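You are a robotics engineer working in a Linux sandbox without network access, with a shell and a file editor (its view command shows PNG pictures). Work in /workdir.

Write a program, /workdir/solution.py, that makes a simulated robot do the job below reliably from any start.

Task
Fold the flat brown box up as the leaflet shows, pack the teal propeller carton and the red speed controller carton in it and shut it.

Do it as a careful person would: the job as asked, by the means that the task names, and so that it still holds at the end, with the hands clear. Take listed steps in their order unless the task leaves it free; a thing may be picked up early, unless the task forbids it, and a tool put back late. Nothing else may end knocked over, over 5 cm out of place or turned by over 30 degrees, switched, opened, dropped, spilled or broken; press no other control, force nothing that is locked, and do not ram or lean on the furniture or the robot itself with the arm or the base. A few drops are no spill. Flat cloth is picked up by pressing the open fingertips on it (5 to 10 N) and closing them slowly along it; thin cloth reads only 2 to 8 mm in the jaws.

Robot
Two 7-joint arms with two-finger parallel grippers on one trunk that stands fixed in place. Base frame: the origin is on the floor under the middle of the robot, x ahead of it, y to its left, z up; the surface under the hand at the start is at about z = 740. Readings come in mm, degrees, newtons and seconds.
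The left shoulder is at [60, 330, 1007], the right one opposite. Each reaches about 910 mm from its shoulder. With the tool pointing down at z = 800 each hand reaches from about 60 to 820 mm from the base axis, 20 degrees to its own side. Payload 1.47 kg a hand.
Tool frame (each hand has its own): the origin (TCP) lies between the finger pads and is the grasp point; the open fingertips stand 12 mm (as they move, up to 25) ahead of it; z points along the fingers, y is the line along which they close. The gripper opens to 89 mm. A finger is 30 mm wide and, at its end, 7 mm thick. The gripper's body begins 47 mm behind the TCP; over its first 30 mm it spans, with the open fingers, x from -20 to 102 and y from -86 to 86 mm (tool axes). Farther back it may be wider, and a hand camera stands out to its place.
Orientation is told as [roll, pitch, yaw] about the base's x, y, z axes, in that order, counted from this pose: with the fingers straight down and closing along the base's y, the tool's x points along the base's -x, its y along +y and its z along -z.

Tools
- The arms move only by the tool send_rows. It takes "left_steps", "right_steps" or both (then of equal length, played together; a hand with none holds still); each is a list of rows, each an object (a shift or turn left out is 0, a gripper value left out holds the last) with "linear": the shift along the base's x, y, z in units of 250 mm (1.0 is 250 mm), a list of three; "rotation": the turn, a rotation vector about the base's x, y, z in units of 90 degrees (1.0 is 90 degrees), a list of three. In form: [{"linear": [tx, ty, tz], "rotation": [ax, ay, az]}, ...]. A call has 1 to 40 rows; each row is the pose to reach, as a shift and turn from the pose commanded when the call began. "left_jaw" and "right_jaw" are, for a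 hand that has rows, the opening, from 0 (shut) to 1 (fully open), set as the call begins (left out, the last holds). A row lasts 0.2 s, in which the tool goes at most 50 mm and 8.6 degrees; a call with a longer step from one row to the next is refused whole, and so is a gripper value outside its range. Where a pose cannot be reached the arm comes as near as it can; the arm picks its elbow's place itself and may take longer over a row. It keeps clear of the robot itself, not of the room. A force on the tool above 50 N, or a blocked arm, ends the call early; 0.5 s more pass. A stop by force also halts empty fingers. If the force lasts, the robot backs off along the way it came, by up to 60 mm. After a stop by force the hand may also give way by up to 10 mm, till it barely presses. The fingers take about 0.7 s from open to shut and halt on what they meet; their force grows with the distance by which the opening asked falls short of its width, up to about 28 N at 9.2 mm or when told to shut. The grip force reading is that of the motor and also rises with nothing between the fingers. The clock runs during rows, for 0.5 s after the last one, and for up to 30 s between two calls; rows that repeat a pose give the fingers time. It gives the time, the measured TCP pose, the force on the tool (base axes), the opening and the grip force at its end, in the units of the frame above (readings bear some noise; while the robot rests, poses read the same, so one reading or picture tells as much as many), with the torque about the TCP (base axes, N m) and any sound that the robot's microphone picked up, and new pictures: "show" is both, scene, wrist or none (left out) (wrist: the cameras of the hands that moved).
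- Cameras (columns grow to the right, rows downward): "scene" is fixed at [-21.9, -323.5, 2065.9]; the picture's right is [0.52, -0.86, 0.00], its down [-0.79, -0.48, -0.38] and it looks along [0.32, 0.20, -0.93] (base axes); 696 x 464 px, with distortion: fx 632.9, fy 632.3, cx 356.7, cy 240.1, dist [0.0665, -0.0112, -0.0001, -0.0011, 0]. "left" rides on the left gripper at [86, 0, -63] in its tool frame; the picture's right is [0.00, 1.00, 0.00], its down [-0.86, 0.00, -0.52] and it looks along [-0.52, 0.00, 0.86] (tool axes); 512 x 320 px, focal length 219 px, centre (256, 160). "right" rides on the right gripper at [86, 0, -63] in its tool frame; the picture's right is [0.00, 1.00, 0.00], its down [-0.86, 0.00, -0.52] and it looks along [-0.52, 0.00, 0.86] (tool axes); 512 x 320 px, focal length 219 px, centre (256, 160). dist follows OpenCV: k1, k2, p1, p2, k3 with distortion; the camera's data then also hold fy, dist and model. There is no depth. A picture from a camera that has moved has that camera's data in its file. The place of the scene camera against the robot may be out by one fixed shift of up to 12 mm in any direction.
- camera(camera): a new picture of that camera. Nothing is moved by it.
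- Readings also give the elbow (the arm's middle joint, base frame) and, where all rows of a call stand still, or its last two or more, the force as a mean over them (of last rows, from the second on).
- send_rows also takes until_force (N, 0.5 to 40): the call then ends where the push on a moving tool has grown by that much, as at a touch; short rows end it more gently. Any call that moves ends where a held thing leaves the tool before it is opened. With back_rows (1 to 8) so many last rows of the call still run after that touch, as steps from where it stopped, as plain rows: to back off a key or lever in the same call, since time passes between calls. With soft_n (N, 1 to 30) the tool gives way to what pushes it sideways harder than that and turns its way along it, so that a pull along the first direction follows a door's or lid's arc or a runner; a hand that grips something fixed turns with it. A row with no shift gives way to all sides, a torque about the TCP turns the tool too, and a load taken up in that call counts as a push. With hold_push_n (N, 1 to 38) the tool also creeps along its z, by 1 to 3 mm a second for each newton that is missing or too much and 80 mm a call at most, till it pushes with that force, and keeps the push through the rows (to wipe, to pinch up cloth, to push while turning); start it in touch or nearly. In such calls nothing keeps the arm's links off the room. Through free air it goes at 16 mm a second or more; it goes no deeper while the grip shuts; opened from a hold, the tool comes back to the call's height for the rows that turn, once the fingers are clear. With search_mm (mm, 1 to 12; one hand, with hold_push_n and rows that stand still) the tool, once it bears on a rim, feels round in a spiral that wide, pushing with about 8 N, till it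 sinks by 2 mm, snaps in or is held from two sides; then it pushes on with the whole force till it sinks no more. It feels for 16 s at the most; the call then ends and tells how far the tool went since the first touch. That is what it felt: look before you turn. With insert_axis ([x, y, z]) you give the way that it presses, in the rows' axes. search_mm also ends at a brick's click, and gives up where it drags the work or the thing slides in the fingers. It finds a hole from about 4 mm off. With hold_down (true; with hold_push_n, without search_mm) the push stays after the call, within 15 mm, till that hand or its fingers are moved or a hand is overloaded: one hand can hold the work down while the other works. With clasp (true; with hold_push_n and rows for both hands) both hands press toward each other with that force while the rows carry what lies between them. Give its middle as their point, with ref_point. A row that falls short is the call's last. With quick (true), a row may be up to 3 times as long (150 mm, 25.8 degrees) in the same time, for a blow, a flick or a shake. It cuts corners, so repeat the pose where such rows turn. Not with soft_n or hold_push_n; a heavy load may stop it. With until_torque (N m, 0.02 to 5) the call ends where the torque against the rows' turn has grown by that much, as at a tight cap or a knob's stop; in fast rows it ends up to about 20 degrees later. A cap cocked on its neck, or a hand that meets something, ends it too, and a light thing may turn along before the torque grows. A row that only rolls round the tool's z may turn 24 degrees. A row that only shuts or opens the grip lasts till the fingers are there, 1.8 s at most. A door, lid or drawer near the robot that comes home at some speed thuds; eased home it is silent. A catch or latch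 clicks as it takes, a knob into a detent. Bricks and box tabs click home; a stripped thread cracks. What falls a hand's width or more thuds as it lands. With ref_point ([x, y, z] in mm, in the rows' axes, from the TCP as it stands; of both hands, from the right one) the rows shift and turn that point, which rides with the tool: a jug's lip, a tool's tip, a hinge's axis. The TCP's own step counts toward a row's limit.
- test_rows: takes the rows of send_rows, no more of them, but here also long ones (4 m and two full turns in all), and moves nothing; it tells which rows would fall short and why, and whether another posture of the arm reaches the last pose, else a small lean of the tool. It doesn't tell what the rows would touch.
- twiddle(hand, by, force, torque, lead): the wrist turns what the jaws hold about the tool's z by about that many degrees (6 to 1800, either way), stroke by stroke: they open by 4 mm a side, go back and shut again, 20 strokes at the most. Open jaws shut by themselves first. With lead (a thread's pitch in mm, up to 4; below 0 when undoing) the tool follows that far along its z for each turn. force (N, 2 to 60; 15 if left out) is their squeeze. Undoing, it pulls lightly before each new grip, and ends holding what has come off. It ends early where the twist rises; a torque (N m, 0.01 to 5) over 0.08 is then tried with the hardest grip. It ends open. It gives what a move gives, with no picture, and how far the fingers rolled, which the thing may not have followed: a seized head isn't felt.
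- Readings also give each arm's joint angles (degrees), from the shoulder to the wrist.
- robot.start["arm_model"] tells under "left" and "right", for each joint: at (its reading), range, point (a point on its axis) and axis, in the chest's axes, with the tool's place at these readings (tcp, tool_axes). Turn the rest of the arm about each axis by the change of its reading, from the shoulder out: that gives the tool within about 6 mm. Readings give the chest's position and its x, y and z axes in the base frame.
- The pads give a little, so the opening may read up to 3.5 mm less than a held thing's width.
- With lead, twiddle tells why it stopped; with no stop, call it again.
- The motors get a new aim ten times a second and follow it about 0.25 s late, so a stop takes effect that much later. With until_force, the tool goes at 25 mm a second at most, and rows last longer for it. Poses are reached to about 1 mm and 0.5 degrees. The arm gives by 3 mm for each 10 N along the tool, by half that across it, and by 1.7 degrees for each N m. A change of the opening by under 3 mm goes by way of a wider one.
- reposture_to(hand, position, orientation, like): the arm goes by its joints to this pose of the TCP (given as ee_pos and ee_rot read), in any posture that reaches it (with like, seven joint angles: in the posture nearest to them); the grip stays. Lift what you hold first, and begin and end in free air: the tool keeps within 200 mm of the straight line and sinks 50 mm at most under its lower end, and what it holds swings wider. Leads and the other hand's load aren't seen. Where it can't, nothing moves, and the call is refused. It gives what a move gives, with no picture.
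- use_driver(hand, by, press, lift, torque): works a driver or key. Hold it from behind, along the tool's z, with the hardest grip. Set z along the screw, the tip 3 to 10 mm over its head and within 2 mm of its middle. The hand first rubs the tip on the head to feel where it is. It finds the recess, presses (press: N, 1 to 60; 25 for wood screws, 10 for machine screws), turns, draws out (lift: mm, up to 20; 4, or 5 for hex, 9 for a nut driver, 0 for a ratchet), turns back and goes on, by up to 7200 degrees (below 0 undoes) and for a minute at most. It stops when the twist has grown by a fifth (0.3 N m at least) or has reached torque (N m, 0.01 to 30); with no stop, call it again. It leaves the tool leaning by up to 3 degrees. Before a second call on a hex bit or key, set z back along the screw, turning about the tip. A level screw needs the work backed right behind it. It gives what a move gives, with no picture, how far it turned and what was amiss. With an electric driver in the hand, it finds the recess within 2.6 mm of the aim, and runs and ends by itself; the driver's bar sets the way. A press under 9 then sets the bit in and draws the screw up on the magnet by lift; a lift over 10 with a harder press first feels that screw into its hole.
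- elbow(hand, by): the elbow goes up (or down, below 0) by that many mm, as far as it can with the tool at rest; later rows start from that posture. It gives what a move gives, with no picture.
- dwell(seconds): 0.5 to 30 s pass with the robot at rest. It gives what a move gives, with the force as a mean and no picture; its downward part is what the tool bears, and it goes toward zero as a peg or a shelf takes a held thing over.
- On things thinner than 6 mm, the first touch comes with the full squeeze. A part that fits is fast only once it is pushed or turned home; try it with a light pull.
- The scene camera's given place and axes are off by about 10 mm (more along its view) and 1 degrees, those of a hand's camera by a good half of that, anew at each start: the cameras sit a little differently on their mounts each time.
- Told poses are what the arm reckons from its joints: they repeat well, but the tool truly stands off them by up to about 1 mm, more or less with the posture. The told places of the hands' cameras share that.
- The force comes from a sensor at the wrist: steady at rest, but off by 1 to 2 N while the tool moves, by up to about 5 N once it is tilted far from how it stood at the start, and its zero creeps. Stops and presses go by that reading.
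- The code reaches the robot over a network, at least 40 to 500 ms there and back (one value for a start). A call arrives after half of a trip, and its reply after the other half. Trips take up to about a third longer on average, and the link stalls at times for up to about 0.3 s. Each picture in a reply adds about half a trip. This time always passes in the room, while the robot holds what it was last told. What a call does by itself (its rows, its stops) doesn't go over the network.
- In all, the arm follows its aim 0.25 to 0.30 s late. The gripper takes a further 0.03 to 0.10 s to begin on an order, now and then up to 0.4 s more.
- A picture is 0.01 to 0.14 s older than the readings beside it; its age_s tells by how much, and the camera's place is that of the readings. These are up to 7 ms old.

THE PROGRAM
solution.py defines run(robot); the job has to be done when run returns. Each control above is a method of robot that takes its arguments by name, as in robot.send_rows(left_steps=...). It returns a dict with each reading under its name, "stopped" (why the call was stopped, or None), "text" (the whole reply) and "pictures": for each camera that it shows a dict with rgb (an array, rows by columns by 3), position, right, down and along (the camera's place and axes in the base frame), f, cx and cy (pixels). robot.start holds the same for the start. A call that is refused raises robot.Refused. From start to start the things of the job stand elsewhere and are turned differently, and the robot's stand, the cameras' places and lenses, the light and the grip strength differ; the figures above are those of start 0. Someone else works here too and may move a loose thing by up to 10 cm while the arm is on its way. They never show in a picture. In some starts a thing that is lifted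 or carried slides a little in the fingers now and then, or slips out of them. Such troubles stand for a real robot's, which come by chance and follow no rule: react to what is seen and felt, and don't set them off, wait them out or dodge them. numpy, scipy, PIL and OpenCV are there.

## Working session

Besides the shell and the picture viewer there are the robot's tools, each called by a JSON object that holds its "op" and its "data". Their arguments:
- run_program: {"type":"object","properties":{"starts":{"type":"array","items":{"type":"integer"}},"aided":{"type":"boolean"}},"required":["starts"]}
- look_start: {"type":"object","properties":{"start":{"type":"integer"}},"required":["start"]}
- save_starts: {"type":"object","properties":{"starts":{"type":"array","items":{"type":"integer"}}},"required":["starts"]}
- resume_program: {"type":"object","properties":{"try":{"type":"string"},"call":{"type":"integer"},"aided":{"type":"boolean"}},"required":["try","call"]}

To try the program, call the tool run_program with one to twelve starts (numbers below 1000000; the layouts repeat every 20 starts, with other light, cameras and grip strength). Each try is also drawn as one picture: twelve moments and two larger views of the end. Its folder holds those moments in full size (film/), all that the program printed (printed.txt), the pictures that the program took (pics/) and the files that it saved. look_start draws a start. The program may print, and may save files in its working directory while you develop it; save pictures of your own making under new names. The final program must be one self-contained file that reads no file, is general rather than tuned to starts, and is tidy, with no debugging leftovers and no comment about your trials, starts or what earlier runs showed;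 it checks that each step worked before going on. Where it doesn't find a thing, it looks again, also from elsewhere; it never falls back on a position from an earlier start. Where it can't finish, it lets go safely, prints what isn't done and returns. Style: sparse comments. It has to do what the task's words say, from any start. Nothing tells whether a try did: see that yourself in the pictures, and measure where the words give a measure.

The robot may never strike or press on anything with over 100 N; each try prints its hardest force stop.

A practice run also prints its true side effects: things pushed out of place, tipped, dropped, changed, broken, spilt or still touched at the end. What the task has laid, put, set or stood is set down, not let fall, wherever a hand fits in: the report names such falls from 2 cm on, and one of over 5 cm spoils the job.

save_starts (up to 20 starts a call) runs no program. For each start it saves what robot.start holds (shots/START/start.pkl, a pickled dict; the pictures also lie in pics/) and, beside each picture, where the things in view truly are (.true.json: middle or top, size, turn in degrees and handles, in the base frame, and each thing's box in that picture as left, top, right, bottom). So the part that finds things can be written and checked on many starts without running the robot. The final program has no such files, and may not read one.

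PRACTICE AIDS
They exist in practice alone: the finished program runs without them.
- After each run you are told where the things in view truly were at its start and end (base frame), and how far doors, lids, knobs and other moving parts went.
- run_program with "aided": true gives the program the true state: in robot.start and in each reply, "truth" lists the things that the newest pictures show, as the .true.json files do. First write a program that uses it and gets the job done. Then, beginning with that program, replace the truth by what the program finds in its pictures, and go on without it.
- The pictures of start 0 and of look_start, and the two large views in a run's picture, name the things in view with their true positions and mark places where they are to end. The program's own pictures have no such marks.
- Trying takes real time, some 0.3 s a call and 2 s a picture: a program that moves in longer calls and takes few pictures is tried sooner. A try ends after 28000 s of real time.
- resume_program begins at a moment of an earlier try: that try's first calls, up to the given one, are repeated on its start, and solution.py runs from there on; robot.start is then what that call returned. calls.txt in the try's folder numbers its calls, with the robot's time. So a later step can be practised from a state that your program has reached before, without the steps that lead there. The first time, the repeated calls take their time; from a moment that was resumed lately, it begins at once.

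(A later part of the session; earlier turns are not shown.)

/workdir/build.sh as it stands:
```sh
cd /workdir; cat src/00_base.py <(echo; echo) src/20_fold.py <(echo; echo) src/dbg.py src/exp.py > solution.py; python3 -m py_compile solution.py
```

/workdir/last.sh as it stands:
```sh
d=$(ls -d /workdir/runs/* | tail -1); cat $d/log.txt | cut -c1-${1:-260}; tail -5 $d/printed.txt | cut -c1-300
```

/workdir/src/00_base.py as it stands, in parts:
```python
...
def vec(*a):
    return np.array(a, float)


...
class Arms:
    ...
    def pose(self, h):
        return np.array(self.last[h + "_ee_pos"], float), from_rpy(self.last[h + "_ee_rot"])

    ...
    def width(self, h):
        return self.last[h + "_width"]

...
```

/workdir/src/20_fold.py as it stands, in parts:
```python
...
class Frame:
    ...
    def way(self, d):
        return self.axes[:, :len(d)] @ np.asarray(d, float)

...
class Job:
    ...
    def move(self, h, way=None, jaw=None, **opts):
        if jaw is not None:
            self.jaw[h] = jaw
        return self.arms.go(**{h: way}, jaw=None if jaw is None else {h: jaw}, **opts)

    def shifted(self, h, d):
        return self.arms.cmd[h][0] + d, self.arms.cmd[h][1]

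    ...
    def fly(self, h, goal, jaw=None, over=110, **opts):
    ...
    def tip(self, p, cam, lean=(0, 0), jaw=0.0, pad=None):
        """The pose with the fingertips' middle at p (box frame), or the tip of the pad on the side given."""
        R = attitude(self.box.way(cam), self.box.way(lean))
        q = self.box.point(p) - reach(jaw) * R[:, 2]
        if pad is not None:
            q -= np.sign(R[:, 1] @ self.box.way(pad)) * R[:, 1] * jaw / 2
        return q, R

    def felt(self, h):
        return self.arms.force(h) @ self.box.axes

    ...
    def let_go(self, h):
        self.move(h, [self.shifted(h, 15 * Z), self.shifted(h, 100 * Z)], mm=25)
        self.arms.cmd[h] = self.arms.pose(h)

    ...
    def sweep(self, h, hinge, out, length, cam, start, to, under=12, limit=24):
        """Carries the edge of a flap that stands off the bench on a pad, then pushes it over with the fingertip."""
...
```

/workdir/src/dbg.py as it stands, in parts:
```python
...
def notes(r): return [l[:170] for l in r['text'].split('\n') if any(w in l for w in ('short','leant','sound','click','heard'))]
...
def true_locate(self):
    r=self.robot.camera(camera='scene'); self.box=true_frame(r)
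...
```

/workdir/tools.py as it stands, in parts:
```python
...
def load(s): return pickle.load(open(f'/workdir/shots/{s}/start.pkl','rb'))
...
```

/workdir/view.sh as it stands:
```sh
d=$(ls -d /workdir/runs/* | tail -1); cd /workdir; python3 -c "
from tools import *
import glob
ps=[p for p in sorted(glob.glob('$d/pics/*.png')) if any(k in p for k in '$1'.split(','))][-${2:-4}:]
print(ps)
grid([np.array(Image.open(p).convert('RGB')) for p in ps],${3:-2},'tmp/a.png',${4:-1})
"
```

```bash
cd /workdir && ./last.sh; tail -1 $(ls -d runs/* | tail -1)/calls.txt
```

```text
374s gripside l 31.6  [-86.1 -41.6 29.0] F [-1.1 -1.7 5.2] sR=90 ebL=93 ebR=94 top=80 in=99 wL=93 wR=90 flap=58 [-8.0 22.4] 0 
376s fly r t: 376.3
left_ee_pos: [358.1, 245.0, 788.3]
left_ee_rot: [0.4, 40.0, 95.5]
left_wrist_force: [-0.6, 0.6, 0.5]
left_wrist_torque: [-0.02, -0.06, 0.05]
left_width: 31.6
left_gripper_force: 18.5
left_joint angles: [4.0, -2.3, -8.9, 159.0, 64.4, 45.0, -145.5]
left_elbow: [101.0, 334.9, 1302.1]
right_ee_pos: [476.0, -109.1, 840.4]
right_ee_rot: [-24.1, 0.4, -174.4]
right_wrist_force: [-0.3, -0.2, -0.5]
right_wrist_torque: [0.03, -0.03, -0.03]
right_width: 40.2
right_gripper_force: 0.1
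right_joint angles: [-59.2, 47.9, 80.6, 131.9, -39.0, 39.2, 40.2]
right_elbow: [218.9, -495.0, 1197.0]
right joints allow a turn about the tool's z of: [180.0, -230.0]
the right forearm leant on something, up to 40 N
chest position: [-0.2, -0.2, 1007.0]
chest axes: [[1.0, 0.0, 0.0], [0.0, 1.0, 0.0], [0.0, 0.0, 1.0]]
hardest press of base, trunk or arm so far: 34 N
stops so far: 1
stopped in row 6 (right hand): t [-59.2, 47.9, 80.6, 131.9, -39.0, 39.2, 40.2] stopped [0.4 296.5 78.4] F [-0.3 0.2 -0.5] sR=90 ebL=93 ebR=94 top=80 in=100 wL=93 wR=90 flap=58 [-7.1 23.5] 0  the right forearm leant on something, up to 40 N
Traceback (most recent call last):
  File "solution.py", line 379, in g
    try: f(robot)
         ~^^^^^^^
  File "solution.py", line 402, in run
    j.fly('right',on(0,0,58,70),40,over=100)
    ~~~~~^^^^^^^^^^^^^^^^^^^^^^^^^^^^^^^^^^^
  File "solution.py", line 198, in fly
    raise Unfinished(f"the {h} hand did not get to its place ({why})")
<run_path>.Unfinished: the right hand did not get to its place (stopped in row 6 (right hand): the arm was blocked (forearm on something outside); the commanded pose is now the measured one)

203 376.3 s send_rows
```

```bash
cd /workdir && python3 -c "
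from tools import *
s=load(8)
np.set_printoptions(precision=3,suppress=True)
m=s['arm_model']
for h in m:
    print(h)
    for k,v in m[h].items():
        if isinstance(v,list) and isinstance(v[0],dict):
            for j in v: print('  ',j)
        else: print('  ',k,v)
print([k for k in s])
"

```

```text
left
   at [39.57, -14.2, -13.59, 113.66, -3.33, 80.12, -153.07]
   range [[-175.0, 175.0], [-116.0, 118.0], [-175.0, 175.0], [-3.0, 181.0], [-175.0, 175.0], [-95.0, 178.0], [-175.0, 175.0]]
   point [[60.0, 330.0, 0.0], [60.0, 330.0, 0.0], [4.6, 375.8, 284.1], [50.6, 353.8, 296.6], [365.2, 198.8, 314.4], [365.2, 198.8, 314.4], [433.0, 164.3, 217.4]]
   axis [[0.0, 0.0, -1.0], [0.6371, 0.7708, 0.0], [0.1891, -0.1562, -0.9695], [0.4437, 0.8943, -0.0576], [-0.8783, 0.4467, 0.1706], [0.4533, 0.8914, -0.0004], [-0.0007, 0.0008, 1.0]]
   slides [False, False, False, False, False, False, False]
   tcp [433.2, 164.2, 67.6]
   tool_axes [[-1.0, 0.0004, -0.0007], [0.0004, 1.0, -0.0008], [0.0007, -0.0008, -1.0]]
right
   at [78.88, -34.79, -46.33, 123.81, -24.65, 82.55, -138.41]
   range [[-175.0, 175.0], [-116.0, 118.0], [-175.0, 175.0], [-3.0, 181.0], [-175.0, 175.0], [-95.0, 178.0], [-175.0, 175.0]]
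   point [[60.0, -330.0, 0.0], [60.0, -330.0, 0.0], [27.8, -494.1, 240.6], [70.8, -472.2, 261.3], [353.1, -264.9, 286.8], [353.1, -264.9, 286.8], [410.0, -214.5, 189.8]]
   axis [[0.0, 0.0, 1.0], [-0.9812, 0.1928, 0.0], [-0.11, -0.5599, 0.8212], [-0.563, 0.716, 0.4127], [0.7418, 0.658, -0.1296], [-0.6637, 0.748, -0.0009], [0.0007, -0.0006, -1.0]]
   slides [False, False, False, False, False, False, False]
   tcp [410.1, -214.6, 40.0]
   tool_axes [[-1.0, 0.0001, -0.0007], [0.0001, 1.0, -0.0006], [0.0007, -0.0006, -1.0]]
['stopped', 'text', 't', 'left_ee_pos', 'left_ee_rot', 'left_wrist_force', 'left_wrist_torque', 'left_width', 'left_gripper_force', 'left_joint angles', 'left_elbow', 'right_ee_pos', 'right_ee_rot', 'right_wrist_force', 'right_wrist_torque', 'right_width', 'right_gripper_force', 'right_joint angles', 'right_elbow', 'chest position', 'chest axes', 'pictures', 'arm_model']
```

View /workdir/runs/030_start8/film.png

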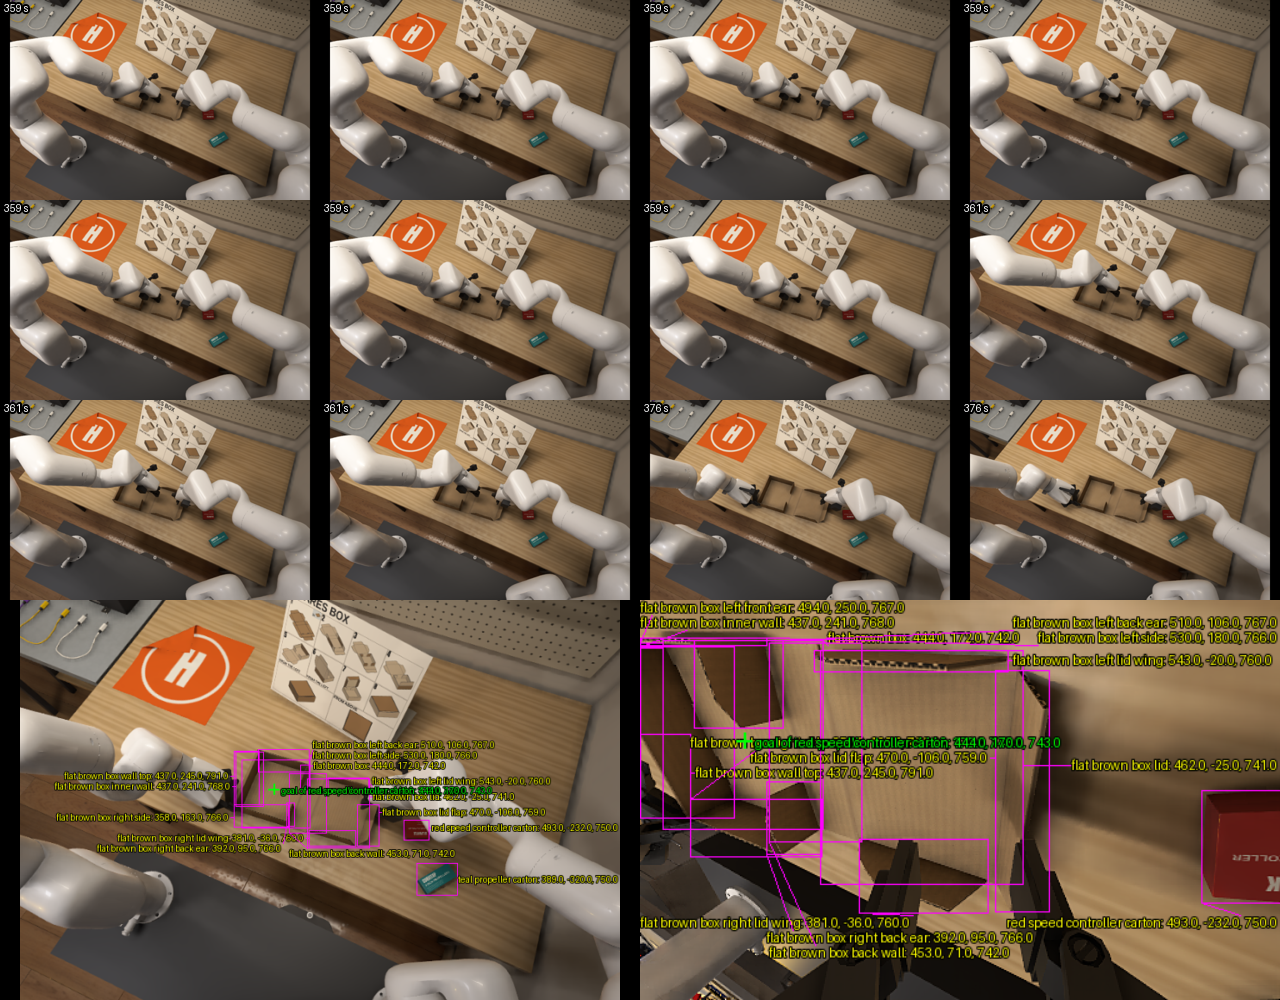

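```bash
cd /workdir && cat > src/exp.py <<'EOF'
def chain(bw,lid,flap,d=143,f=0):
    p=vec(76.4,1.5); a=0
    for ang,l in ((bw,49.1),(lid,d),(flap,f)):
        a+=ang; p=p+l*vec(math.cos(math.radians(a)),math.sin(math.radians(a)))
    return p,a
def grip_side(j,h,s):
    at=lambda d,jaw: j.tip((s*86.5,-30,30+d),(0,-1),(0,-25),jaw)
    j.fly(h,at(45,36),36,over=130)
    j.move(h,at(0,0),mm=15); j.move(h,j.arms.cmd[h],jaw=0,hold=3)
    j.log('gripside',h,j.arms.width(h))
def up(j,h):
    e=j.arms.last[h+'_elbow']; t=j.arms.last['t']
    j.arms.last=j.robot.elbow(hand=h,by=150); print('elbow',e,j.arms.last[h+'_elbow'],j.arms.last['t']-t,notes(j.arms.last))
@quiet
def run(robot):
    j=Job(robot); j.table=740.; true_locate(j)
    up(j,'right')
    j.sweep('right',(0,268.5),(0,1),40,(1,0),58,172,limit=18); print(j.arms.last['right_elbow'])
    j.let_go('left'); true_locate(j)
    grip_side(j,'left',-1)
    def on(bw,lid,flap,f):
        p,a=chain(bw,lid,flap,143,f)
        return j.tip((0,*p),(1,0),(0,90-a))
    j.fly('right',on(0,0,90,70),40,over=100)
    j.move('right',on(0,0,90,18),mm=15); j.move('right',j.arms.cmd['right'],jaw=0,hold=3); j.log('gripflap','right',j.arms.width('right'))
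    for t in (0.33,0.66,1):
        j.move('right',on(50*t,10*t,90-20*t,18),mm=12); j.log('lift','right',j.arms.last['right_elbow'])
    j.move('right',on(22,2,90,18),mm=15); j.log('lower','right')
    j.move('right',j.arms.cmd['right'],jaw=40,hold=3); j.log('open','right')
    j.move('right',on(22,2,90,80),mm=15); j.log('out','right')
    robot.camera(camera='scene')
EOF
./build.sh
```

```text
(no output)
```

{"op": "resume_program", "data": {"try": "028_start8", "call": 195, "aided": true}}

```text
start 8: the program ran to its end; ended at 400 s after 23 calls; force stops 0; side effects: spares box right side is still touched; picture: runs/031_start8/film.png
truly, at the start (base frame, mm): flat brown box middle [485.0, 188.0, 741.0], turned -176.0 degrees; teal propeller carton middle [389.0, -320.0, 750.0], turned -37.0 degrees; flat brown box inside top [485.0, 186.0, 743.0], turned -176.0 degrees; red speed controller carton middle [493.0, -232.0, 750.0], turned 114.0 degrees; flat brown box right side middle [374.0, 181.0, 741.0], turned to 0.0 degrees (shut 90.0, open 0.0); flat brown box lid flap middle [504.0, -100.0, 741.0], turned to 0.0 degrees (shut 90.0, open 0.0); flat brown box back wall middle [492.0, 87.0, 741.0], turned to -0.0 degrees (shut 90.0, open 0.0); flat brown box right back ear middle [381.0, 80.0, 741.0], turned to 0.0 degrees (shut 90.0, open 0.0); flat brown box front wall middle [479.0, 289.0, 741.0], turned to -0.0 degrees (shut 90.0, open 0.0); flat brown box right front ear middle [368.0, 283.0, 741.0], turned to -0.0 degrees (shut 90.0, open 0.0); flat brown box right lid wing middle [398.0, -19.0, 741.0], turned to 0.0 degrees (shut 90.0, open 0.0); flat brown box wall top middle [477.0, 317.0, 741.0], turned to -0.0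 degrees (shut 90.0, open 0.0); flat brown box left side middle [596.0, 195.0, 741.0], turned to 0.0 degrees (shut 90.0, open 0.0); flat brown box lid middle [498.0, -9.0, 741.0], turned to 0.0 degrees (shut 90.0, open 0.0); flat brown box left back ear middle [602.0, 95.0, 741.0], turned to 0.0 degrees (shut 90.0, open 0.0); flat brown box inner wall middle [475.0, 344.0, 741.0], turned to 0.0 degrees (shut 90.0, open 0.0)
truly, at the end (base frame, mm): flat brown box middle [449.0, 196.0, 742.0], turned -175.0 degrees; teal propeller carton middle [389.0, -320.0, 750.0], turned -37.0 degrees; flat brown box inside top [449.0, 194.0, 743.0], turned -175.0 degrees; red speed controller carton middle [493.0, -232.0, 750.0], turned 114.0 degrees; flat brown box right side middle [363.0, 188.0, 766.0], turned to 89.6 degrees (shut 90.0, open 0.0); flat brown box wall top middle [443.0, 269.0, 791.0], turned to 81.3 degrees (shut 90.0, open 0.0); flat brown box inner wall middle [443.0, 266.0, 767.0], turned to 97.8 degrees (shut 90.0, open 0.0); flat brown box lid flap middle [472.0, -61.0, 808.0], turned to 90.0 degrees (shut 90.0, open 0.0); flat brown box right back ear middle [396.0, 120.0, 766.0], turned to 94.0 degrees (shut 90.0, open 0.0); flat brown box lid middle [466.0, 3.0, 771.0], turned to -0.5 degrees (shut 90.0, open 0.0); flat brown box left lid wing middle [547.0, 12.0, 790.0], turned to 93.2 degrees (shut 90.0, open 0.0); flat brown box right lid wing middle [385.0, -2.0, 790.0], turned to 90.3 degrees (shut 90.0, open 0.0); flat brown box back wall middle [458.0, 96.0, 748.0], turned to 14.6 degrees (shut 90.0, open 0.0); flat brown box left side middle [536.0, 204.0, 766.0], turned to 88.8 degrees (shut 90.0, open 0.0); flat brown box left back ear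 middle [515.0, 130.0, 767.0], turned to 93.5 degrees (shut 90.0, open 0.0); box leaflet middle [804.0, 113.0, 873.0], turned -102.0 degrees
truly, parts that move: flat brown box right side turns from 90 (shut) to 0 (open) degrees: 0 at the start, 0 to 89.6 on the way, 89.6 at the end; flat brown box lid flap turns from 90 (shut) to 0 (open) degrees: 0 at the start, 0 to 171.4 on the way, 90 at the end; flat brown box back wall turns from 90 (shut) to 0 (open) degrees: -0 at the start, -0.2 to 48.2 on the way, 14.6 at the end; flat brown box right back ear turns from 90 (shut) to 0 (open) degrees: 0 at the start, 0 to 94.1 on the way, 94 at the end; flat brown box front wall turns from 90 (shut) to 0 (open) degrees: -0 at the start, -0 to -0 on the way, -0 at the end; flat brown box right front ear turns from 90 (shut) to 0 (open) degrees: -0 at the start, -0 to -0 on the way, -0 at the end; flat brown box right lid wing turns from 90 (shut) to 0 (open) degrees: 0 at the start, 0 to 90.3 on the way, 90.3 at the end; flat brown box wall top turns from 90 (shut) to 0 (open) degrees: -0 at the start, -0 to 81.4 on the way, 81.3 at the end
```

```bash
cd /workdir && ./last.sh 200; tail -1 $(ls -d runs/* | tail -1)/calls.txt
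```

```text
elbow [241.0, -429.2, 1222.2] [189.0, -335.1, 1275.0] 2.0 []
364s under r  [0.6 266.0 26.1] F [-0.1 0.4 0.1] sR=89 ebL=94 ebR=94 in=98 wL=93 wR=90 flap=64 [0.0 0.0] 0 
367s swept r  [1.3 216.0 13.5] F [-3.3 5.1 6.8] sR=89 ebL=94 ebR=94 in=98 wL=93 wR=90 flap=165 [0.0 0.0] 0 
368s more r 3.7  [2.6 214.2 12.4] F [-4.9 7.6 13.2] sR=89 ebL=94 ebR=94 in=98 wL=93 wR=90 flap=169 [0.0 0.0] 0 
369s more r 2.5  [3.6 213.0 11.8] F [-6.6 10.0 17.7] sR=89 ebL=94 ebR=94 in=98 wL=93 wR=90 flap=171 [0.0 0.0] 0 
373s back r  [-0.6 280.2 67.4] F [-0.2 -0.2 -0.1] sR=89 ebL=94 ebR=94 in=98 wL=93 wR=90 flap=96 [0.0 0.0] 0 
[187.9, -333.1, 1276.0]
382s gripside l 3.1  [-86.0 -29.7 30.2] F [-0.3 -0.2 0.8] sR=89 ebL=94 ebR=94 top=81 in=98 wL=93 wR=90 flap=96 [0.0 0.0] 0 
387s gripflap r 2.7  [0.3 268.6 19.3] F [-0.2 -0.2 -0.3] sR=89 ebL=94 ebR=94 top=81 in=98 wL=93 wR=90 flap=90 [0.0 0.0] 0 
389s lift r [212.0, -287.1, 1259.0]  [0.6 253.8 81.3] F [-0.0 0.3 -0.9] sR=90 ebL=94 ebR=94 top=81 in=98 bw=12 lid=9 wL=93 wR=90 flap=82 [0.0 0.0] 0 
391s lift r [227.0, -241.9, 1237.0]  [-0.1 220.5 135.2] F [0.2 0.5 -1.0] sR=90 ebL=94 ebR=94 top=81 in=98 bw=28 lid=12 wL=93 wR=90 flap=76 [0.0 0.0] 0 
393s lift r [237.8, -154.9, 1169.0]  [0.6 168.8 176.3] F [0.3 0.6 0.3] sR=90 ebL=94 ebR=94 top=81 in=98 bw=48 lid=12 wL=93 wR=90 flap=70 [0.0 0.0] 0 
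396s lower r  [0.4 245.0 94.5] F [0.1 0.4 0.4] sR=90 ebL=94 ebR=94 top=81 in=98 bw=22 lid=2 wL=93 wR=90 flap=90 [0.0 0.0] 0 
397s open r  [0.6 245.0 94.7] F [-0.2 -0.1 0.0] sR=90 ebL=94 ebR=94 top=81 in=98 bw=15 wL=93 wR=90 flap=90 [0.0 0.0] 0 
399s out r  [0.1 219.9 151.4] F [0.3 -0.1 -0.4] sR=90 ebL=94 ebR=94 top=81 in=98 bw=15 wL=93 wR=90 flap=90 [0.0 0.0] 0 
218 399.4 s camera
```

```bash
cd /workdir && python3 - <<'EOF'
s=open('src/exp.py').read()
s=s[:s.index('@quiet')]+'''@quiet
def run(robot):
    j=Job(robot); j.table=740.; true_locate(j)
    def on(t,back=0):
        bw=np.interp(t,(0,30,90,180),(0,24,55,90))
        if t<=90:
            p,a=chain(bw,t-bw,0); p=p+(16.5+back,-min(35,p[1]-15))
        else:
            p,a=chain(bw,t-bw,0,np.interp(t,(90,180),(108,120))); s,c=math.sin(math.radians(a)),math.cos(math.radians(a))
            p=p+(1.5*s+np.interp(t,(90,165,180),(15,12,0)),-1.5*c)
        return j.tip((0,*p),(0,1))
    j.fly('right',on(15,15),0,over=150)
    for t in (15,30,45,60,75,90,105,120,135):
        j.move('right',[on(t-7.5),on(t)] if t>15 else on(t),mm=15); j.log('close','right',t)
    j.move('left',j.arms.cmd['left'],jaw=30,hold=2); j.log('open','left')
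    j.move('left',[j.shifted('left',j.box.way((0,-20,45))),j.shifted('left',j.box.way((-20,-120,80)))],mm=20); j.log('away','left')
    for t in (145,155,160,165,170,175,180):
        j.move('right',on(t),mm=6); j.log('close','right',t)
        if j.felt('right')[2]>15: break
    robot.camera(camera='scene'); robot.camera(camera='left')
'''
open('src/exp.py','w').write(s)
EOF
./build.sh
```

```text
(no output)
```

{"op": "resume_program", "data": {"try": "031_start8", "call": 218, "aided": true}}

```text
start 8: the program ran to its end; ended at 433 s after 22 calls; force stops 0; side effects: spares box lid is still touched; picture: runs/032_start8/film.png
truly, at the start (base frame, mm): flat brown box middle [485.0, 188.0, 741.0], turned -176.0 degrees; teal propeller carton middle [389.0, -320.0, 750.0], turned -37.0 degrees; flat brown box inside top [485.0, 186.0, 743.0], turned -176.0 degrees; red speed controller carton middle [493.0, -232.0, 750.0], turned 114.0 degrees; flat brown box right side middle [374.0, 181.0, 741.0], turned to 0.0 degrees (shut 90.0, open 0.0); flat brown box lid flap middle [504.0, -100.0, 741.0], turned to 0.0 degrees (shut 90.0, open 0.0); flat brown box back wall middle [492.0, 87.0, 741.0], turned to -0.0 degrees (shut 90.0, open 0.0); flat brown box right back ear middle [381.0, 80.0, 741.0], turned to 0.0 degrees (shut 90.0, open 0.0); flat brown box front wall middle [479.0, 289.0, 741.0], turned to -0.0 degrees (shut 90.0, open 0.0); flat brown box right front ear middle [368.0, 283.0, 741.0], turned to -0.0 degrees (shut 90.0, open 0.0); flat brown box right lid wing middle [398.0, -19.0, 741.0], turned to 0.0 degrees (shut 90.0, open 0.0); flat brown box wall top middle [477.0, 317.0, 741.0], turned to -0.0 degrees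 (shut 90.0, open 0.0); flat brown box left side middle [596.0, 195.0, 741.0], turned to 0.0 degrees (shut 90.0, open 0.0); flat brown box lid middle [498.0, -9.0, 741.0], turned to 0.0 degrees (shut 90.0, open 0.0); flat brown box left back ear middle [602.0, 95.0, 741.0], turned to 0.0 degrees (shut 90.0, open 0.0); flat brown box inner wall middle [475.0, 344.0, 741.0], turned to 0.0 degrees (shut 90.0, open 0.0)
truly, at the end (base frame, mm): flat brown box middle [415.0, 368.0, 746.0], turned -162.0 degrees; teal propeller carton middle [389.0, -320.0, 750.0], turned -37.0 degrees; flat brown box inside top [416.0, 366.0, 747.0], turned -162.0 degrees; red speed controller carton middle [493.0, -232.0, 750.0], turned 114.0 degrees; flat brown box lid middle [450.0, 258.0, 812.0], turned to 98.9 degrees (shut 90.0, open 0.0); flat brown box lid flap middle [441.0, 288.0, 880.0], turned to 89.7 degrees (shut 90.0, open 0.0); flat brown box right lid wing middle [366.0, 252.0, 812.0], turned to 90.3 degrees (shut 90.0, open 0.0); flat brown box left lid wing middle [521.0, 301.0, 812.0], turned to 93.1 degrees (shut 90.0, open 0.0); flat brown box back wall middle [446.0, 271.0, 741.0], turned to 2.9 degrees (shut 90.0, open 0.0); flat brown box right side middle [333.0, 340.0, 770.0], turned to 89.2 degrees (shut 90.0, open 0.0); flat brown box right back ear middle [381.0, 280.0, 767.0], turned to 93.6 degrees (shut 90.0, open 0.0); flat brown box left back ear middle [494.0, 316.0, 767.0], turned to 93.1 degrees (shut 90.0, open 0.0); flat brown box right front ear middle [338.0, 419.0, 774.0], turned to 89.6 degrees (shut 90.0, open 0.0); flat brown box wall top middle [394.0, 435.0, 799.0], turned to 81.2 degrees (shut 90.0, open 0.0); flat brown box inner wall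 middle [394.0, 433.0, 775.0], turned to 97.8 degrees (shut 90.0, open 0.0); flat brown box left side middle [498.0, 393.0, 770.0], turned to 88.8 degrees (shut 90.0, open 0.0)
truly, parts that move: flat brown box right side turns from 90 (shut) to 0 (open) degrees: 0 at the start, 0 to 89.7 on the way, 89.2 at the end; flat brown box lid flap turns from 90 (shut) to 0 (open) degrees: 0 at the start, 0 to 171.4 on the way, 89.7 at the end; flat brown box back wall turns from 90 (shut) to 0 (open) degrees: -0 at the start, -0.2 to 90.7 on the way, 2.9 at the end; flat brown box right back ear turns from 90 (shut) to 0 (open) degrees: 0 at the start, 0 to 94.1 on the way, 93.6 at the end; flat brown box front wall turns from 90 (shut) to 0 (open) degrees: -0 at the start, -0 to -0 on the way, -0 at the end; flat brown box right front ear turns from 90 (shut) to 0 (open) degrees: -0 at the start, -0 to 89.6 on the way, 89.6 at the end; flat brown box right lid wing turns from 90 (shut) to 0 (open) degrees: 0 at the start, 0 to 90.3 on the way, 90.3 at the end; flat brown box wall top turns from 90 (shut) to 0 (open) degrees: -0 at the start, -0 to 81.3 on the way, 81.2 at the end
```

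```bash
cd /workdir && ./last.sh 200; tail -1 $(ls -d runs/* | tail -1)/calls.txt
```

```text
405s close r 15  [0.8 279.0 15.3] F [-0.1 -0.2 -0.3] sL=89 sR=90 ebL=94 ebR=94 top=81 in=98 bw=15 wL=93 wR=90 flap=90 [0.0 0.0] 0 
407s close r 30  [0.2 261.7 58.5] F [-0.0 1.3 0.5] sL=89 sR=90 ebL=94 ebR=94 top=81 in=98 bw=26 lid=3 wL=93 wR=90 flap=90 [0.1 -1.0] 0 
408s close r 45  [0.7 235.4 94.2] F [0.2 2.4 0.9] sL=89 sR=90 ebL=94 ebR=94 top=81 in=98 bw=36 lid=7 wL=93 wR=90 flap=90 [0.1 -1.0] 0 
410s close r 60  [0.3 202.1 122.1] F [-0.0 1.4 0.3] sL=89 sR=90 ebL=94 ebR=94 top=81 in=98 bw=47 lid=11 wL=93 wR=90 flap=90 [0.1 -1.0] 0 
411s close r 75  [0.4 163.0 140.5] F [-0.4 1.6 0.9] sL=89 sR=90 ebL=94 ebR=94 top=81 in=98 bw=59 lid=12 wL=93 wR=90 flap=90 [0.1 -1.0] 1 
413s close r 90  [0.6 121.2 149.8] F [-0.2 0.7 -0.2] sL=89 sR=90 ebL=94 ebR=94 top=81 in=98 bw=74 lid=10 wL=93 wR=90 flap=90 [0.0 0.0] 0 
415s close r 105  [0.3 87.9 151.2] F [0.5 0.7 -0.3] sL=89 sR=90 ebL=94 ebR=94 top=81 in=98 bw=85 lid=10 wL=93 wR=90 flap=90 [0.0 0.0] 0 
417s close r 120  [-0.6 54.8 145.3] F [-0.1 1.0 0.1] sL=89 sR=90 ebL=94 ebR=94 top=81 in=98 bw=91 lid=21 wL=93 wR=90 flap=90 [0.1 -1.0] 0 
418s close r 135  [1.2 26.0 131.7] F [-0.3 4.2 2.2] sL=89 sR=89 ebL=94 ebR=94 top=81 in=98 bw=91 lid=38 wL=93 wR=90 flap=89 [1.2 -1.9] 1 
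420s open l  [-86.3 -29.5 29.5] F [-1.4 -0.5 0.9] sL=89 sR=89 ebL=94 ebR=94 top=81 in=98 bw=91 lid=36 wL=93 wR=90 flap=90 [2.8 -8.8] 2 
422s away l  [-105.9 -149.9 109.6] F [-0.3 -0.6 0.1] sL=89 sR=89 ebL=93 ebR=94 top=81 in=98 bw=63 lid=20 wL=93 wR=90 flap=90 [3.5 -109.1] 0 
424s close r 145  [-0.3 6.2 117.4] F [-0.7 0.1 1.3] sL=89 sR=89 ebL=93 ebR=94 top=81 in=98 bw=60 lid=26 wL=93 wR=90 flap=90 [3.4 -119.2] 0 
426s close r 155  [0.9 -7.7 105.1] F [-0.4 2.2 5.9] sL=89 sR=89 ebL=93 ebR=94 top=81 in=98 bw=40 lid=54 wL=93 wR=90 flap=90 [-4.3 -134.9] 5 
427s close r 160  [0.2 -14.2 94.6] F [-0.1 1.4 3.7] sL=89 sR=89 ebL=93 ebR=94 top=81 in=98 bw=34 lid=69 wL=93 wR=90 flap=90 [-12.4 -144.6] 8 8
428s close r 165  [0.9 -20.5 86.6] F [-0.0 1.6 4.6] sL=89 sR=89 ebL=93 ebR=94 top=81 in=98 bw=33 lid=79 wL=93 wR=90 flap=90 [-15.1 -148.9] 10 16
429s close r 170  [0.9 -28.6 76.0] F [0.4 1.5 4.1] sL=89 sR=89 ebL=93 ebR=94 top=81 in=98 bw=14 lid=91 wL=93 wR=90 flap=90 [-16.0 -161.0] 10 9
430s close r 175  [1.5 -36.8 71.7] F [-2.0 3.9 11.9] sL=89 sR=89 ebL=93 ebR=94 top=81 in=98 bw=5 lid=97 wL=93 wR=90 flap=90 [-16.3 -169.1] 11 5
432s close r 180  [2.4 -44.1 70.8] F [-4.0 7.5 22.5] sL=89 sR=89 ebL=93 ebR=94 top=81 in=98 bw=3 lid=99 wL=93 wR=90 flap=90 [-19.0 -173.3] 13 3
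240 432.3 s camera
```

```bash
cd /workdir && python3 - <<'EOF'
s=open('src/exp.py').read()
s=s[:s.index('@quiet')]+'''def hold_wall(j,h,push=25):
    at=lambda z: j.tip((0,-79,z),(0,-1),(0,-10))
    j.fly(h,at(66),0,over=110)
    j.move(h,at(44),mm=2.5,until_force=3); j.log('touch',h)
    j.move(h,j.shifted(h,j.box.way((0,-1,-push*0.3))),mm=4); j.log('press',h)
    j.move(h,j.arms.cmd[h],hold=3,hold_push_n=push,hold_down=True); j.arms.cmd[h]=j.arms.pose(h); j.log('hold',h)
@quiet
def run(robot):
    j=Job(robot); j.table=740.; true_locate(j)
    j.move('left',j.arms.cmd['left'],jaw=30,hold=2); j.move('left',j.shifted('left',60*Z))
    hold_wall(j,'left'); true_locate(j)
    def on(t,back=0):
        bw=np.interp(t,(0,30,100,180),(0,25,86,88))
        if t<=90:
            p,a=chain(bw,t-bw,0); p=p+(16.5+back,-min(35,p[1]-15))
        else:
            p,a=chain(bw,t-bw,0,np.interp(t,(90,130,180),(108,100,100))); s,c=math.sin(math.radians(a)),math.cos(math.radians(a))
            p=p+(1.5*s+15,-1.5*c)*np.array([1,1]); p[0]-=30*0
        return j.tip((0,*p),(0,1))
    j.fly('right',on(15,15),0,over=150)
    j.move('right',[on(t) for t in range(15,91,5)],mm=15); j.log('close','right',90)
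    for t in (105,120,135,145,155,160,165,170,175,180):
        j.move('right',[on(t-7.5),on(t)] if t<140 else on(t),mm=8,hold=2); j.log('close','right',t)
        if j.felt('right')[2]>15: break
    robot.camera(camera='scene'); robot.camera(camera='right')
'''
open('src/exp.py','w').write(s)
EOF
./build.sh
```

```text
(no output)
```

{"op": "resume_program", "data": {"try": "031_start8", "call": 218, "aided": true}}

```text
start 8: the program ran to its end; ended at 434 s after 19 calls; force stops 0; side effects: spares box roll is still touched; spares box lid is still touched; spares box flap is still touched; picture: runs/033_start8/film.png
truly, at the start (base frame, mm): flat brown box middle [485.0, 188.0, 741.0], turned -176.0 degrees; teal propeller carton middle [389.0, -320.0, 750.0], turned -37.0 degrees; flat brown box inside top [485.0, 186.0, 743.0], turned -176.0 degrees; red speed controller carton middle [493.0, -232.0, 750.0], turned 114.0 degrees; flat brown box right side middle [374.0, 181.0, 741.0], turned to 0.0 degrees (shut 90.0, open 0.0); flat brown box lid flap middle [504.0, -100.0, 741.0], turned to 0.0 degrees (shut 90.0, open 0.0); flat brown box back wall middle [492.0, 87.0, 741.0], turned to -0.0 degrees (shut 90.0, open 0.0); flat brown box right back ear middle [381.0, 80.0, 741.0], turned to 0.0 degrees (shut 90.0, open 0.0); flat brown box front wall middle [479.0, 289.0, 741.0], turned to -0.0 degrees (shut 90.0, open 0.0); flat brown box right front ear middle [368.0, 283.0, 741.0], turned to -0.0 degrees (shut 90.0, open 0.0); flat brown box right lid wing middle [398.0, -19.0, 741.0], turned to 0.0 degrees (shut 90.0, open 0.0); flat brown box wall top middle [477.0, 317.0, 741.0], turned to -0.0 degrees (shut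 90.0, open 0.0); flat brown box left side middle [596.0, 195.0, 741.0], turned to 0.0 degrees (shut 90.0, open 0.0); flat brown box lid middle [498.0, -9.0, 741.0], turned to 0.0 degrees (shut 90.0, open 0.0); flat brown box left back ear middle [602.0, 95.0, 741.0], turned to 0.0 degrees (shut 90.0, open 0.0); flat brown box inner wall middle [475.0, 344.0, 741.0], turned to 0.0 degrees (shut 90.0, open 0.0)
truly, at the end (base frame, mm): flat brown box middle [452.0, 197.0, 744.0], turned -175.0 degrees; teal propeller carton middle [389.0, -320.0, 750.0], turned -37.0 degrees; flat brown box lid flap middle [447.0, 259.0, 826.0], turned to 100.8 degrees (shut 90.0, open 0.0); flat brown box wall top middle [446.0, 271.0, 791.0], turned to 82.2 degrees (shut 90.0, open 0.0); flat brown box lid middle [453.0, 189.0, 820.0], turned to 66.9 degrees (shut 90.0, open 0.0); flat brown box front wall middle [445.0, 274.0, 766.0], turned to 89.8 degrees (shut 90.0, open 0.0); flat brown box inner wall middle [446.0, 267.0, 767.0], turned to 96.9 degrees (shut 90.0, open 0.0); flat brown box left lid wing middle [533.0, 206.0, 804.0], turned to 93.2 degrees (shut 90.0, open 0.0); flat brown box right lid wing middle [370.0, 192.0, 804.0], turned to 90.3 degrees (shut 90.0, open 0.0); flat brown box back wall middle [459.0, 121.0, 771.0], turned to 90.6 degrees (shut 90.0, open 0.0); flat brown box left side middle [539.0, 205.0, 768.0], turned to 88.8 degrees (shut 90.0, open 0.0); flat brown box right side middle [366.0, 190.0, 768.0], turned to 89.6 degrees (shut 90.0, open 0.0); flat brown box left back ear middle [518.0, 131.0, 771.0], turned to 93.5 degrees (shut 90.0, open 0.0); flat brown box right back ear middle [399.0, 121.0, 770.0], turned to 94.0 degrees (shut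 90.0, open 0.0); box leaflet middle [804.0, 113.0, 873.0], turned -102.0 degrees; landing pad middle [716.0, 620.0, 741.0], its own corners [[558.0, 787.0, 741.0], [555.0, 460.0, 741.0], [885.0, 462.0, 741.0], [775.0, 643.0, 741.0]], 88% lying open
truly, parts that move: flat brown box right side turns from 90 (shut) to 0 (open) degrees: 0 at the start, 0 to 89.6 on the way, 89.6 at the end; flat brown box lid flap turns from 90 (shut) to 0 (open) degrees: 0 at the start, 0 to 100.9 on the way, 100.8 at the end; flat brown box back wall turns from 90 (shut) to 0 (open) degrees: -0 at the start, -0 to 90.6 on the way, 90.6 at the end; flat brown box right back ear turns from 90 (shut) to 0 (open) degrees: 0 at the start, 0 to 94 on the way, 94 at the end; flat brown box front wall turns from 90 (shut) to 0 (open) degrees: -0 at the start, -0 to 90.5 on the way, 89.8 at the end; flat brown box right front ear turns from 90 (shut) to 0 (open) degrees: -0 at the start, -0 to -0 on the way, -0 at the end; flat brown box right lid wing turns from 90 (shut) to 0 (open) degrees: 0 at the start, 0 to 90.3 on the way, 90.3 at the end; flat brown box wall top turns from 90 (shut) to 0 (open) degrees: -0 at the start, -0 to 82.2 on the way, 82.2 at the end
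```

```bash
cd /workdir && ./last.sh 200; tail -1 $(ls -d runs/* | tail -1)/calls.txt
```

```text
407s touch l stopped [0.1 -78.9 51.7] F [-0.3 -0.4 0.9] sL=89 sR=90 ebL=94 ebR=94 fw=90 top=81 in=98 bw=14 wL=93 wR=90 flap=90 [0.0 0.0] 0 
408s press l  [0.4 -78.8 51.3] F [-6.8 0.2 16.3] sL=89 sR=90 ebL=94 ebR=94 fw=90 top=81 in=98 bw=14 wL=93 wR=90 flap=90 [0.0 0.0] 0 
410s hold l  [0.8 -78.8 51.1] F [-9.3 -0.9 25.0] sL=89 sR=90 ebL=94 ebR=94 fw=90 top=81 in=98 bw=14 wL=93 wR=90 flap=90 [1.0 0.1] 0 
421s close r 90  [-0.5 103.7 157.4] F [0.1 0.4 -0.2] sL=89 sR=90 ebL=94 ebR=94 fw=90 top=81 in=98 bw=79 lid=10 wL=93 wR=90 flap=90 [1.0 0.1] 0 
423s close r 105  [-0.2 69.4 152.1] F [0.2 0.9 0.1] sL=89 sR=90 ebL=94 ebR=94 fw=90 top=81 in=98 bw=91 lid=12 wL=93 wR=90 flap=90 [1.0 0.1] 0 
425s close r 120  [-0.4 44.3 139.9] F [0.1 1.2 0.5] sL=89 sR=90 ebL=94 ebR=94 fw=90 top=81 in=98 bw=91 lid=27 wL=93 wR=90 flap=90 [1.0 0.1] 0 
427s close r 135  [0.1 24.4 122.8] F [-0.3 0.8 0.6] sL=89 sR=90 ebL=94 ebR=94 fw=90 top=81 in=98 bw=91 lid=43 wL=93 wR=90 flap=90 [1.1 -0.9] 0 
429s close r 145  [-0.5 13.1 109.5] F [0.7 0.6 0.2] sL=89 sR=90 ebL=94 ebR=94 fw=90 top=81 in=98 bw=91 lid=53 wL=93 wR=90 flap=90 [2.1 -0.8] 0 
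431s close r 155  [-0.2 4.0 94.5] F [-0.5 0.6 0.6] sL=89 sR=90 ebL=94 ebR=94 fw=90 top=81 in=98 bw=91 lid=63 wL=93 wR=90 flap=97 [2.1 -0.8] 0 
432s close r 160  [1.2 -1.5 93.2] F [-1.0 4.2 8.0] sL=89 sR=90 ebL=94 ebR=94 fw=90 top=81 in=98 bw=91 lid=65 wL=93 wR=90 flap=100 [2.1 -0.8] 0 1
434s close r 165  [2.8 -6.9 92.0] F [-2.9 7.1 16.4] sL=89 sR=90 ebL=94 ebR=94 fw=90 top=82 in=97 bw=91 lid=67 wL=93 wR=90 flap=101 [2.1 -0.8] 0 2
237 434.2 s camera
```

```bash
cd /workdir && ./view.sh right,scene 2 2 1.4
```

```text
['/workdir/runs/033_start8/pics/286_scene.png', '/workdir/runs/033_start8/pics/287_right.png']
```

View /workdir/tmp/a.png

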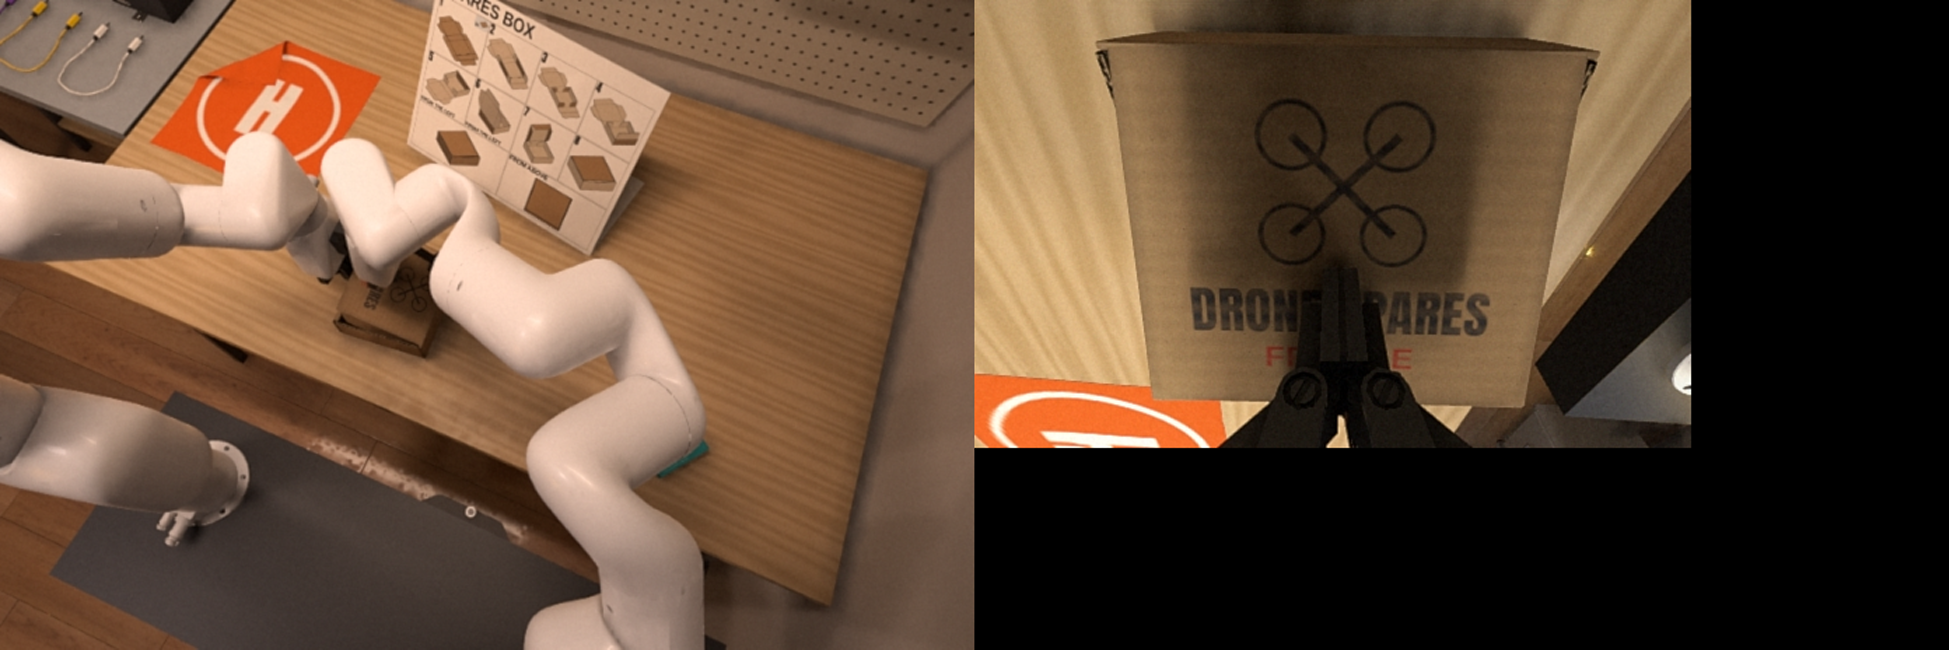

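```bash
cd /workdir && tail -8 runs/033_start8/calls.txt; python3 - <<'EOF'
s=open('src/exp.py').read()
s=s[:s.index('@quiet')]+'''@quiet
def run(robot):
    j=Job(robot); j.table=740.; true_locate(j)
    j.move('left',[j.shifted('left',j.box.way((0,-3,12))),j.shifted('left',j.box.way((0,-90,40)))],mm=15); j.log('away','left')
    def on(t,d=100):
        p,a=chain(88,t-88,0,d); s,c=math.sin(math.radians(a)),math.cos(math.radians(a))
        return j.tip((0,*(p+(1.5*s+15,-1.5*c))),(0,1))
    for t in (155,160,165,170,175,178,181,184):
        j.move('right',on(t),mm=6,hold=2); j.log('close','right',t)
        if j.felt('right')[2]>15: break
    robot.camera(camera='scene')
    for k in range(3):
        j.move('right',j.shifted('right',6*Z),mm=3,hold=3); j.log('up','right')
    robot.camera(camera='right')
'''
open('src/exp.py','w').write(s)
EOF
./build.sh
```

```text
230 425.2 s send_rows
231 427.1 s send_rows
232 428.9 s send_rows
233 430.6 s send_rows
234 432.2 s send_rows
235 433.7 s send_rows
236 433.9 s camera
237 434.2 s camera
```

{"op": "resume_program", "data": {"try": "033_start8", "call": 232, "aided": true}}

```text
start 8: the program ran to its end; ended at 446 s after 12 calls; force stops 0; side effects: spares box lid is still touched; picture: runs/034_start8/film.png
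truly, at the start (base frame, mm): flat brown box middle [485.0, 188.0, 741.0], turned -176.0 degrees; teal propeller carton middle [389.0, -320.0, 750.0], turned -37.0 degrees; flat brown box inside top [485.0, 186.0, 743.0], turned -176.0 degrees; red speed controller carton middle [493.0, -232.0, 750.0], turned 114.0 degrees; flat brown box right side middle [374.0, 181.0, 741.0], turned to 0.0 degrees (shut 90.0, open 0.0); flat brown box lid flap middle [504.0, -100.0, 741.0], turned to 0.0 degrees (shut 90.0, open 0.0); flat brown box back wall middle [492.0, 87.0, 741.0], turned to -0.0 degrees (shut 90.0, open 0.0); flat brown box right back ear middle [381.0, 80.0, 741.0], turned to 0.0 degrees (shut 90.0, open 0.0); flat brown box front wall middle [479.0, 289.0, 741.0], turned to -0.0 degrees (shut 90.0, open 0.0); flat brown box right front ear middle [368.0, 283.0, 741.0], turned to -0.0 degrees (shut 90.0, open 0.0); flat brown box right lid wing middle [398.0, -19.0, 741.0], turned to 0.0 degrees (shut 90.0, open 0.0); flat brown box wall top middle [477.0, 317.0, 741.0], turned to -0.0 degrees (shut 90.0, open 0.0); flat brown box left side middle [596.0, 195.0, 741.0], turned to 0.0 degrees (shut 90.0, open 0.0); flat brown box lid middle [498.0, -9.0, 741.0], turned to 0.0 degrees (shut 90.0, open 0.0); flat brown box left back ear middle [602.0, 95.0, 741.0], turned to 0.0 degrees (shut 90.0, open 0.0); flat brown box inner wall middle [475.0, 344.0, 741.0], turned to 0.0 degrees (shut 90.0, open 0.0)
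truly, at the end (base frame, mm): flat brown box middle [455.0, 211.0, 741.0], turned -175.0 degrees; teal propeller carton middle [389.0, -320.0, 750.0], turned -37.0 degrees; flat brown box lid middle [455.0, 203.0, 812.0], turned to 71.8 degrees (shut 90.0, open 0.0); flat brown box lid flap middle [449.0, 279.0, 815.0], turned to 83.6 degrees (shut 90.0, open 0.0); flat brown box right lid wing middle [373.0, 204.0, 795.0], turned to 90.3 degrees (shut 90.0, open 0.0); flat brown box wall top middle [448.0, 284.0, 791.0], turned to 81.3 degrees (shut 90.0, open 0.0); flat brown box left lid wing middle [535.0, 219.0, 795.0], turned to 93.1 degrees (shut 90.0, open 0.0); flat brown box back wall middle [462.0, 135.0, 766.0], turned to 90.6 degrees (shut 90.0, open 0.0); flat brown box inner wall middle [448.0, 280.0, 767.0], turned to 97.7 degrees (shut 90.0, open 0.0); flat brown box front wall middle [448.0, 287.0, 766.0], turned to 89.5 degrees (shut 90.0, open 0.0); flat brown box right side middle [368.0, 203.0, 766.0], turned to 89.6 degrees (shut 90.0, open 0.0); flat brown box right back ear middle [402.0, 134.0, 766.0], turned to 94.0 degrees (shut 90.0, open 0.0); flat brown box left back ear middle [521.0, 145.0, 767.0], turned to 93.5 degrees (shut 90.0, open 0.0); flat brown box left side middle [541.0, 219.0, 766.0], turned to 88.8 degrees (shut 90.0, open 0.0); box leaflet middle [804.0, 113.0, 873.0], turned -102.0 degrees; landing pad middle [716.0, 620.0, 741.0], its own corners [[558.0, 787.0, 741.0], [555.0, 460.0, 741.0], [885.0, 462.0, 741.0], [775.0, 643.0, 741.0]], 88% lying open
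truly, parts that move: flat brown box right side turns from 90 (shut) to 0 (open) degrees: 0 at the start, 0 to 89.6 on the way, 89.6 at the end; flat brown box lid flap turns from 90 (shut) to 0 (open) degrees: 0 at the start, 0 to 90 on the way, 83.6 at the end; flat brown box back wall turns from 90 (shut) to 0 (open) degrees: -0 at the start, -0 to 90.7 on the way, 90.6 at the end; flat brown box right back ear turns from 90 (shut) to 0 (open) degrees: 0 at the start, 0 to 94 on the way, 94 at the end; flat brown box front wall turns from 90 (shut) to 0 (open) degrees: -0 at the start, -0 to 90.5 on the way, 89.5 at the end; flat brown box right front ear turns from 90 (shut) to 0 (open) degrees: -0 at the start, -0 to -0 on the way, -0 at the end; flat brown box right lid wing turns from 90 (shut) to 0 (open) degrees: 0 at the start, 0 to 90.3 on the way, 90.3 at the end; flat brown box wall top turns from 90 (shut) to 0 (open) degrees: -0 at the start, -0 to 81.4 on the way, 81.3 at the end
```

```bash
cd /workdir && ./last.sh 200; tail -1 $(ls -d runs/* | tail -1)/calls.txt
```

```text
432s away l  [-3.0 -168.4 79.0] F [-0.5 -0.4 0.1] sL=89 sR=90 ebL=94 ebR=94 fw=90 top=81 in=98 bw=91 lid=52 wL=93 wR=90 flap=90 [-0.9 -1.1] 0 
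434s close r 155  [1.1 2.8 94.1] F [0.1 0.5 0.7] sL=89 sR=90 ebL=94 ebR=94 fw=90 top=81 in=98 bw=91 lid=62 wL=93 wR=90 flap=90 [1.6 -6.9] 0 
435s close r 160  [0.8 -0.9 86.0] F [0.1 -0.3 1.3] sL=89 sR=90 ebL=94 ebR=94 fw=90 top=81 in=98 bw=91 lid=67 wL=93 wR=90 flap=90 [1.6 -6.9] 0 
437s close r 165  [1.0 -3.7 78.3] F [0.2 -0.3 1.2] sL=89 sR=90 ebL=94 ebR=94 fw=90 top=81 in=98 bw=91 lid=72 wL=93 wR=90 flap=90 [1.8 -8.9] 0 
438s close r 170  [2.8 -7.2 77.5] F [-1.2 2.9 12.1] sL=89 sR=90 ebL=94 ebR=94 fw=90 top=81 in=98 bw=91 lid=72 wL=93 wR=90 flap=90 [4.0 -11.7] 0 
440s close r 175  [3.2 -7.8 77.0] F [-4.2 7.4 22.6] sL=89 sR=90 ebL=94 ebR=94 fw=89 top=81 in=98 bw=91 lid=72 wL=93 wR=90 flap=88 [4.1 -12.7] 0 
442s up r  [3.3 -8.0 76.8] F [-0.4 3.5 14.6] sL=89 sR=90 ebL=94 ebR=94 fw=89 top=81 in=98 bw=91 lid=73 wL=93 wR=90 flap=87 [4.1 -12.7] 0 
444s up r  [3.2 -7.1 77.1] F [1.3 0.2 5.4] sL=89 sR=90 ebL=94 ebR=94 fw=90 top=81 in=98 bw=89 lid=74 wL=93 wR=90 flap=84 [4.1 -12.7] 0 
445s up r  [0.8 -6.5 78.4] F [-0.1 -0.1 0.1] sL=89 sR=90 ebL=94 ebR=94 fw=90 top=81 in=98 bw=91 lid=72 wL=93 wR=90 flap=84 [4.2 -13.7] 0 
244 445.4 s camera
```

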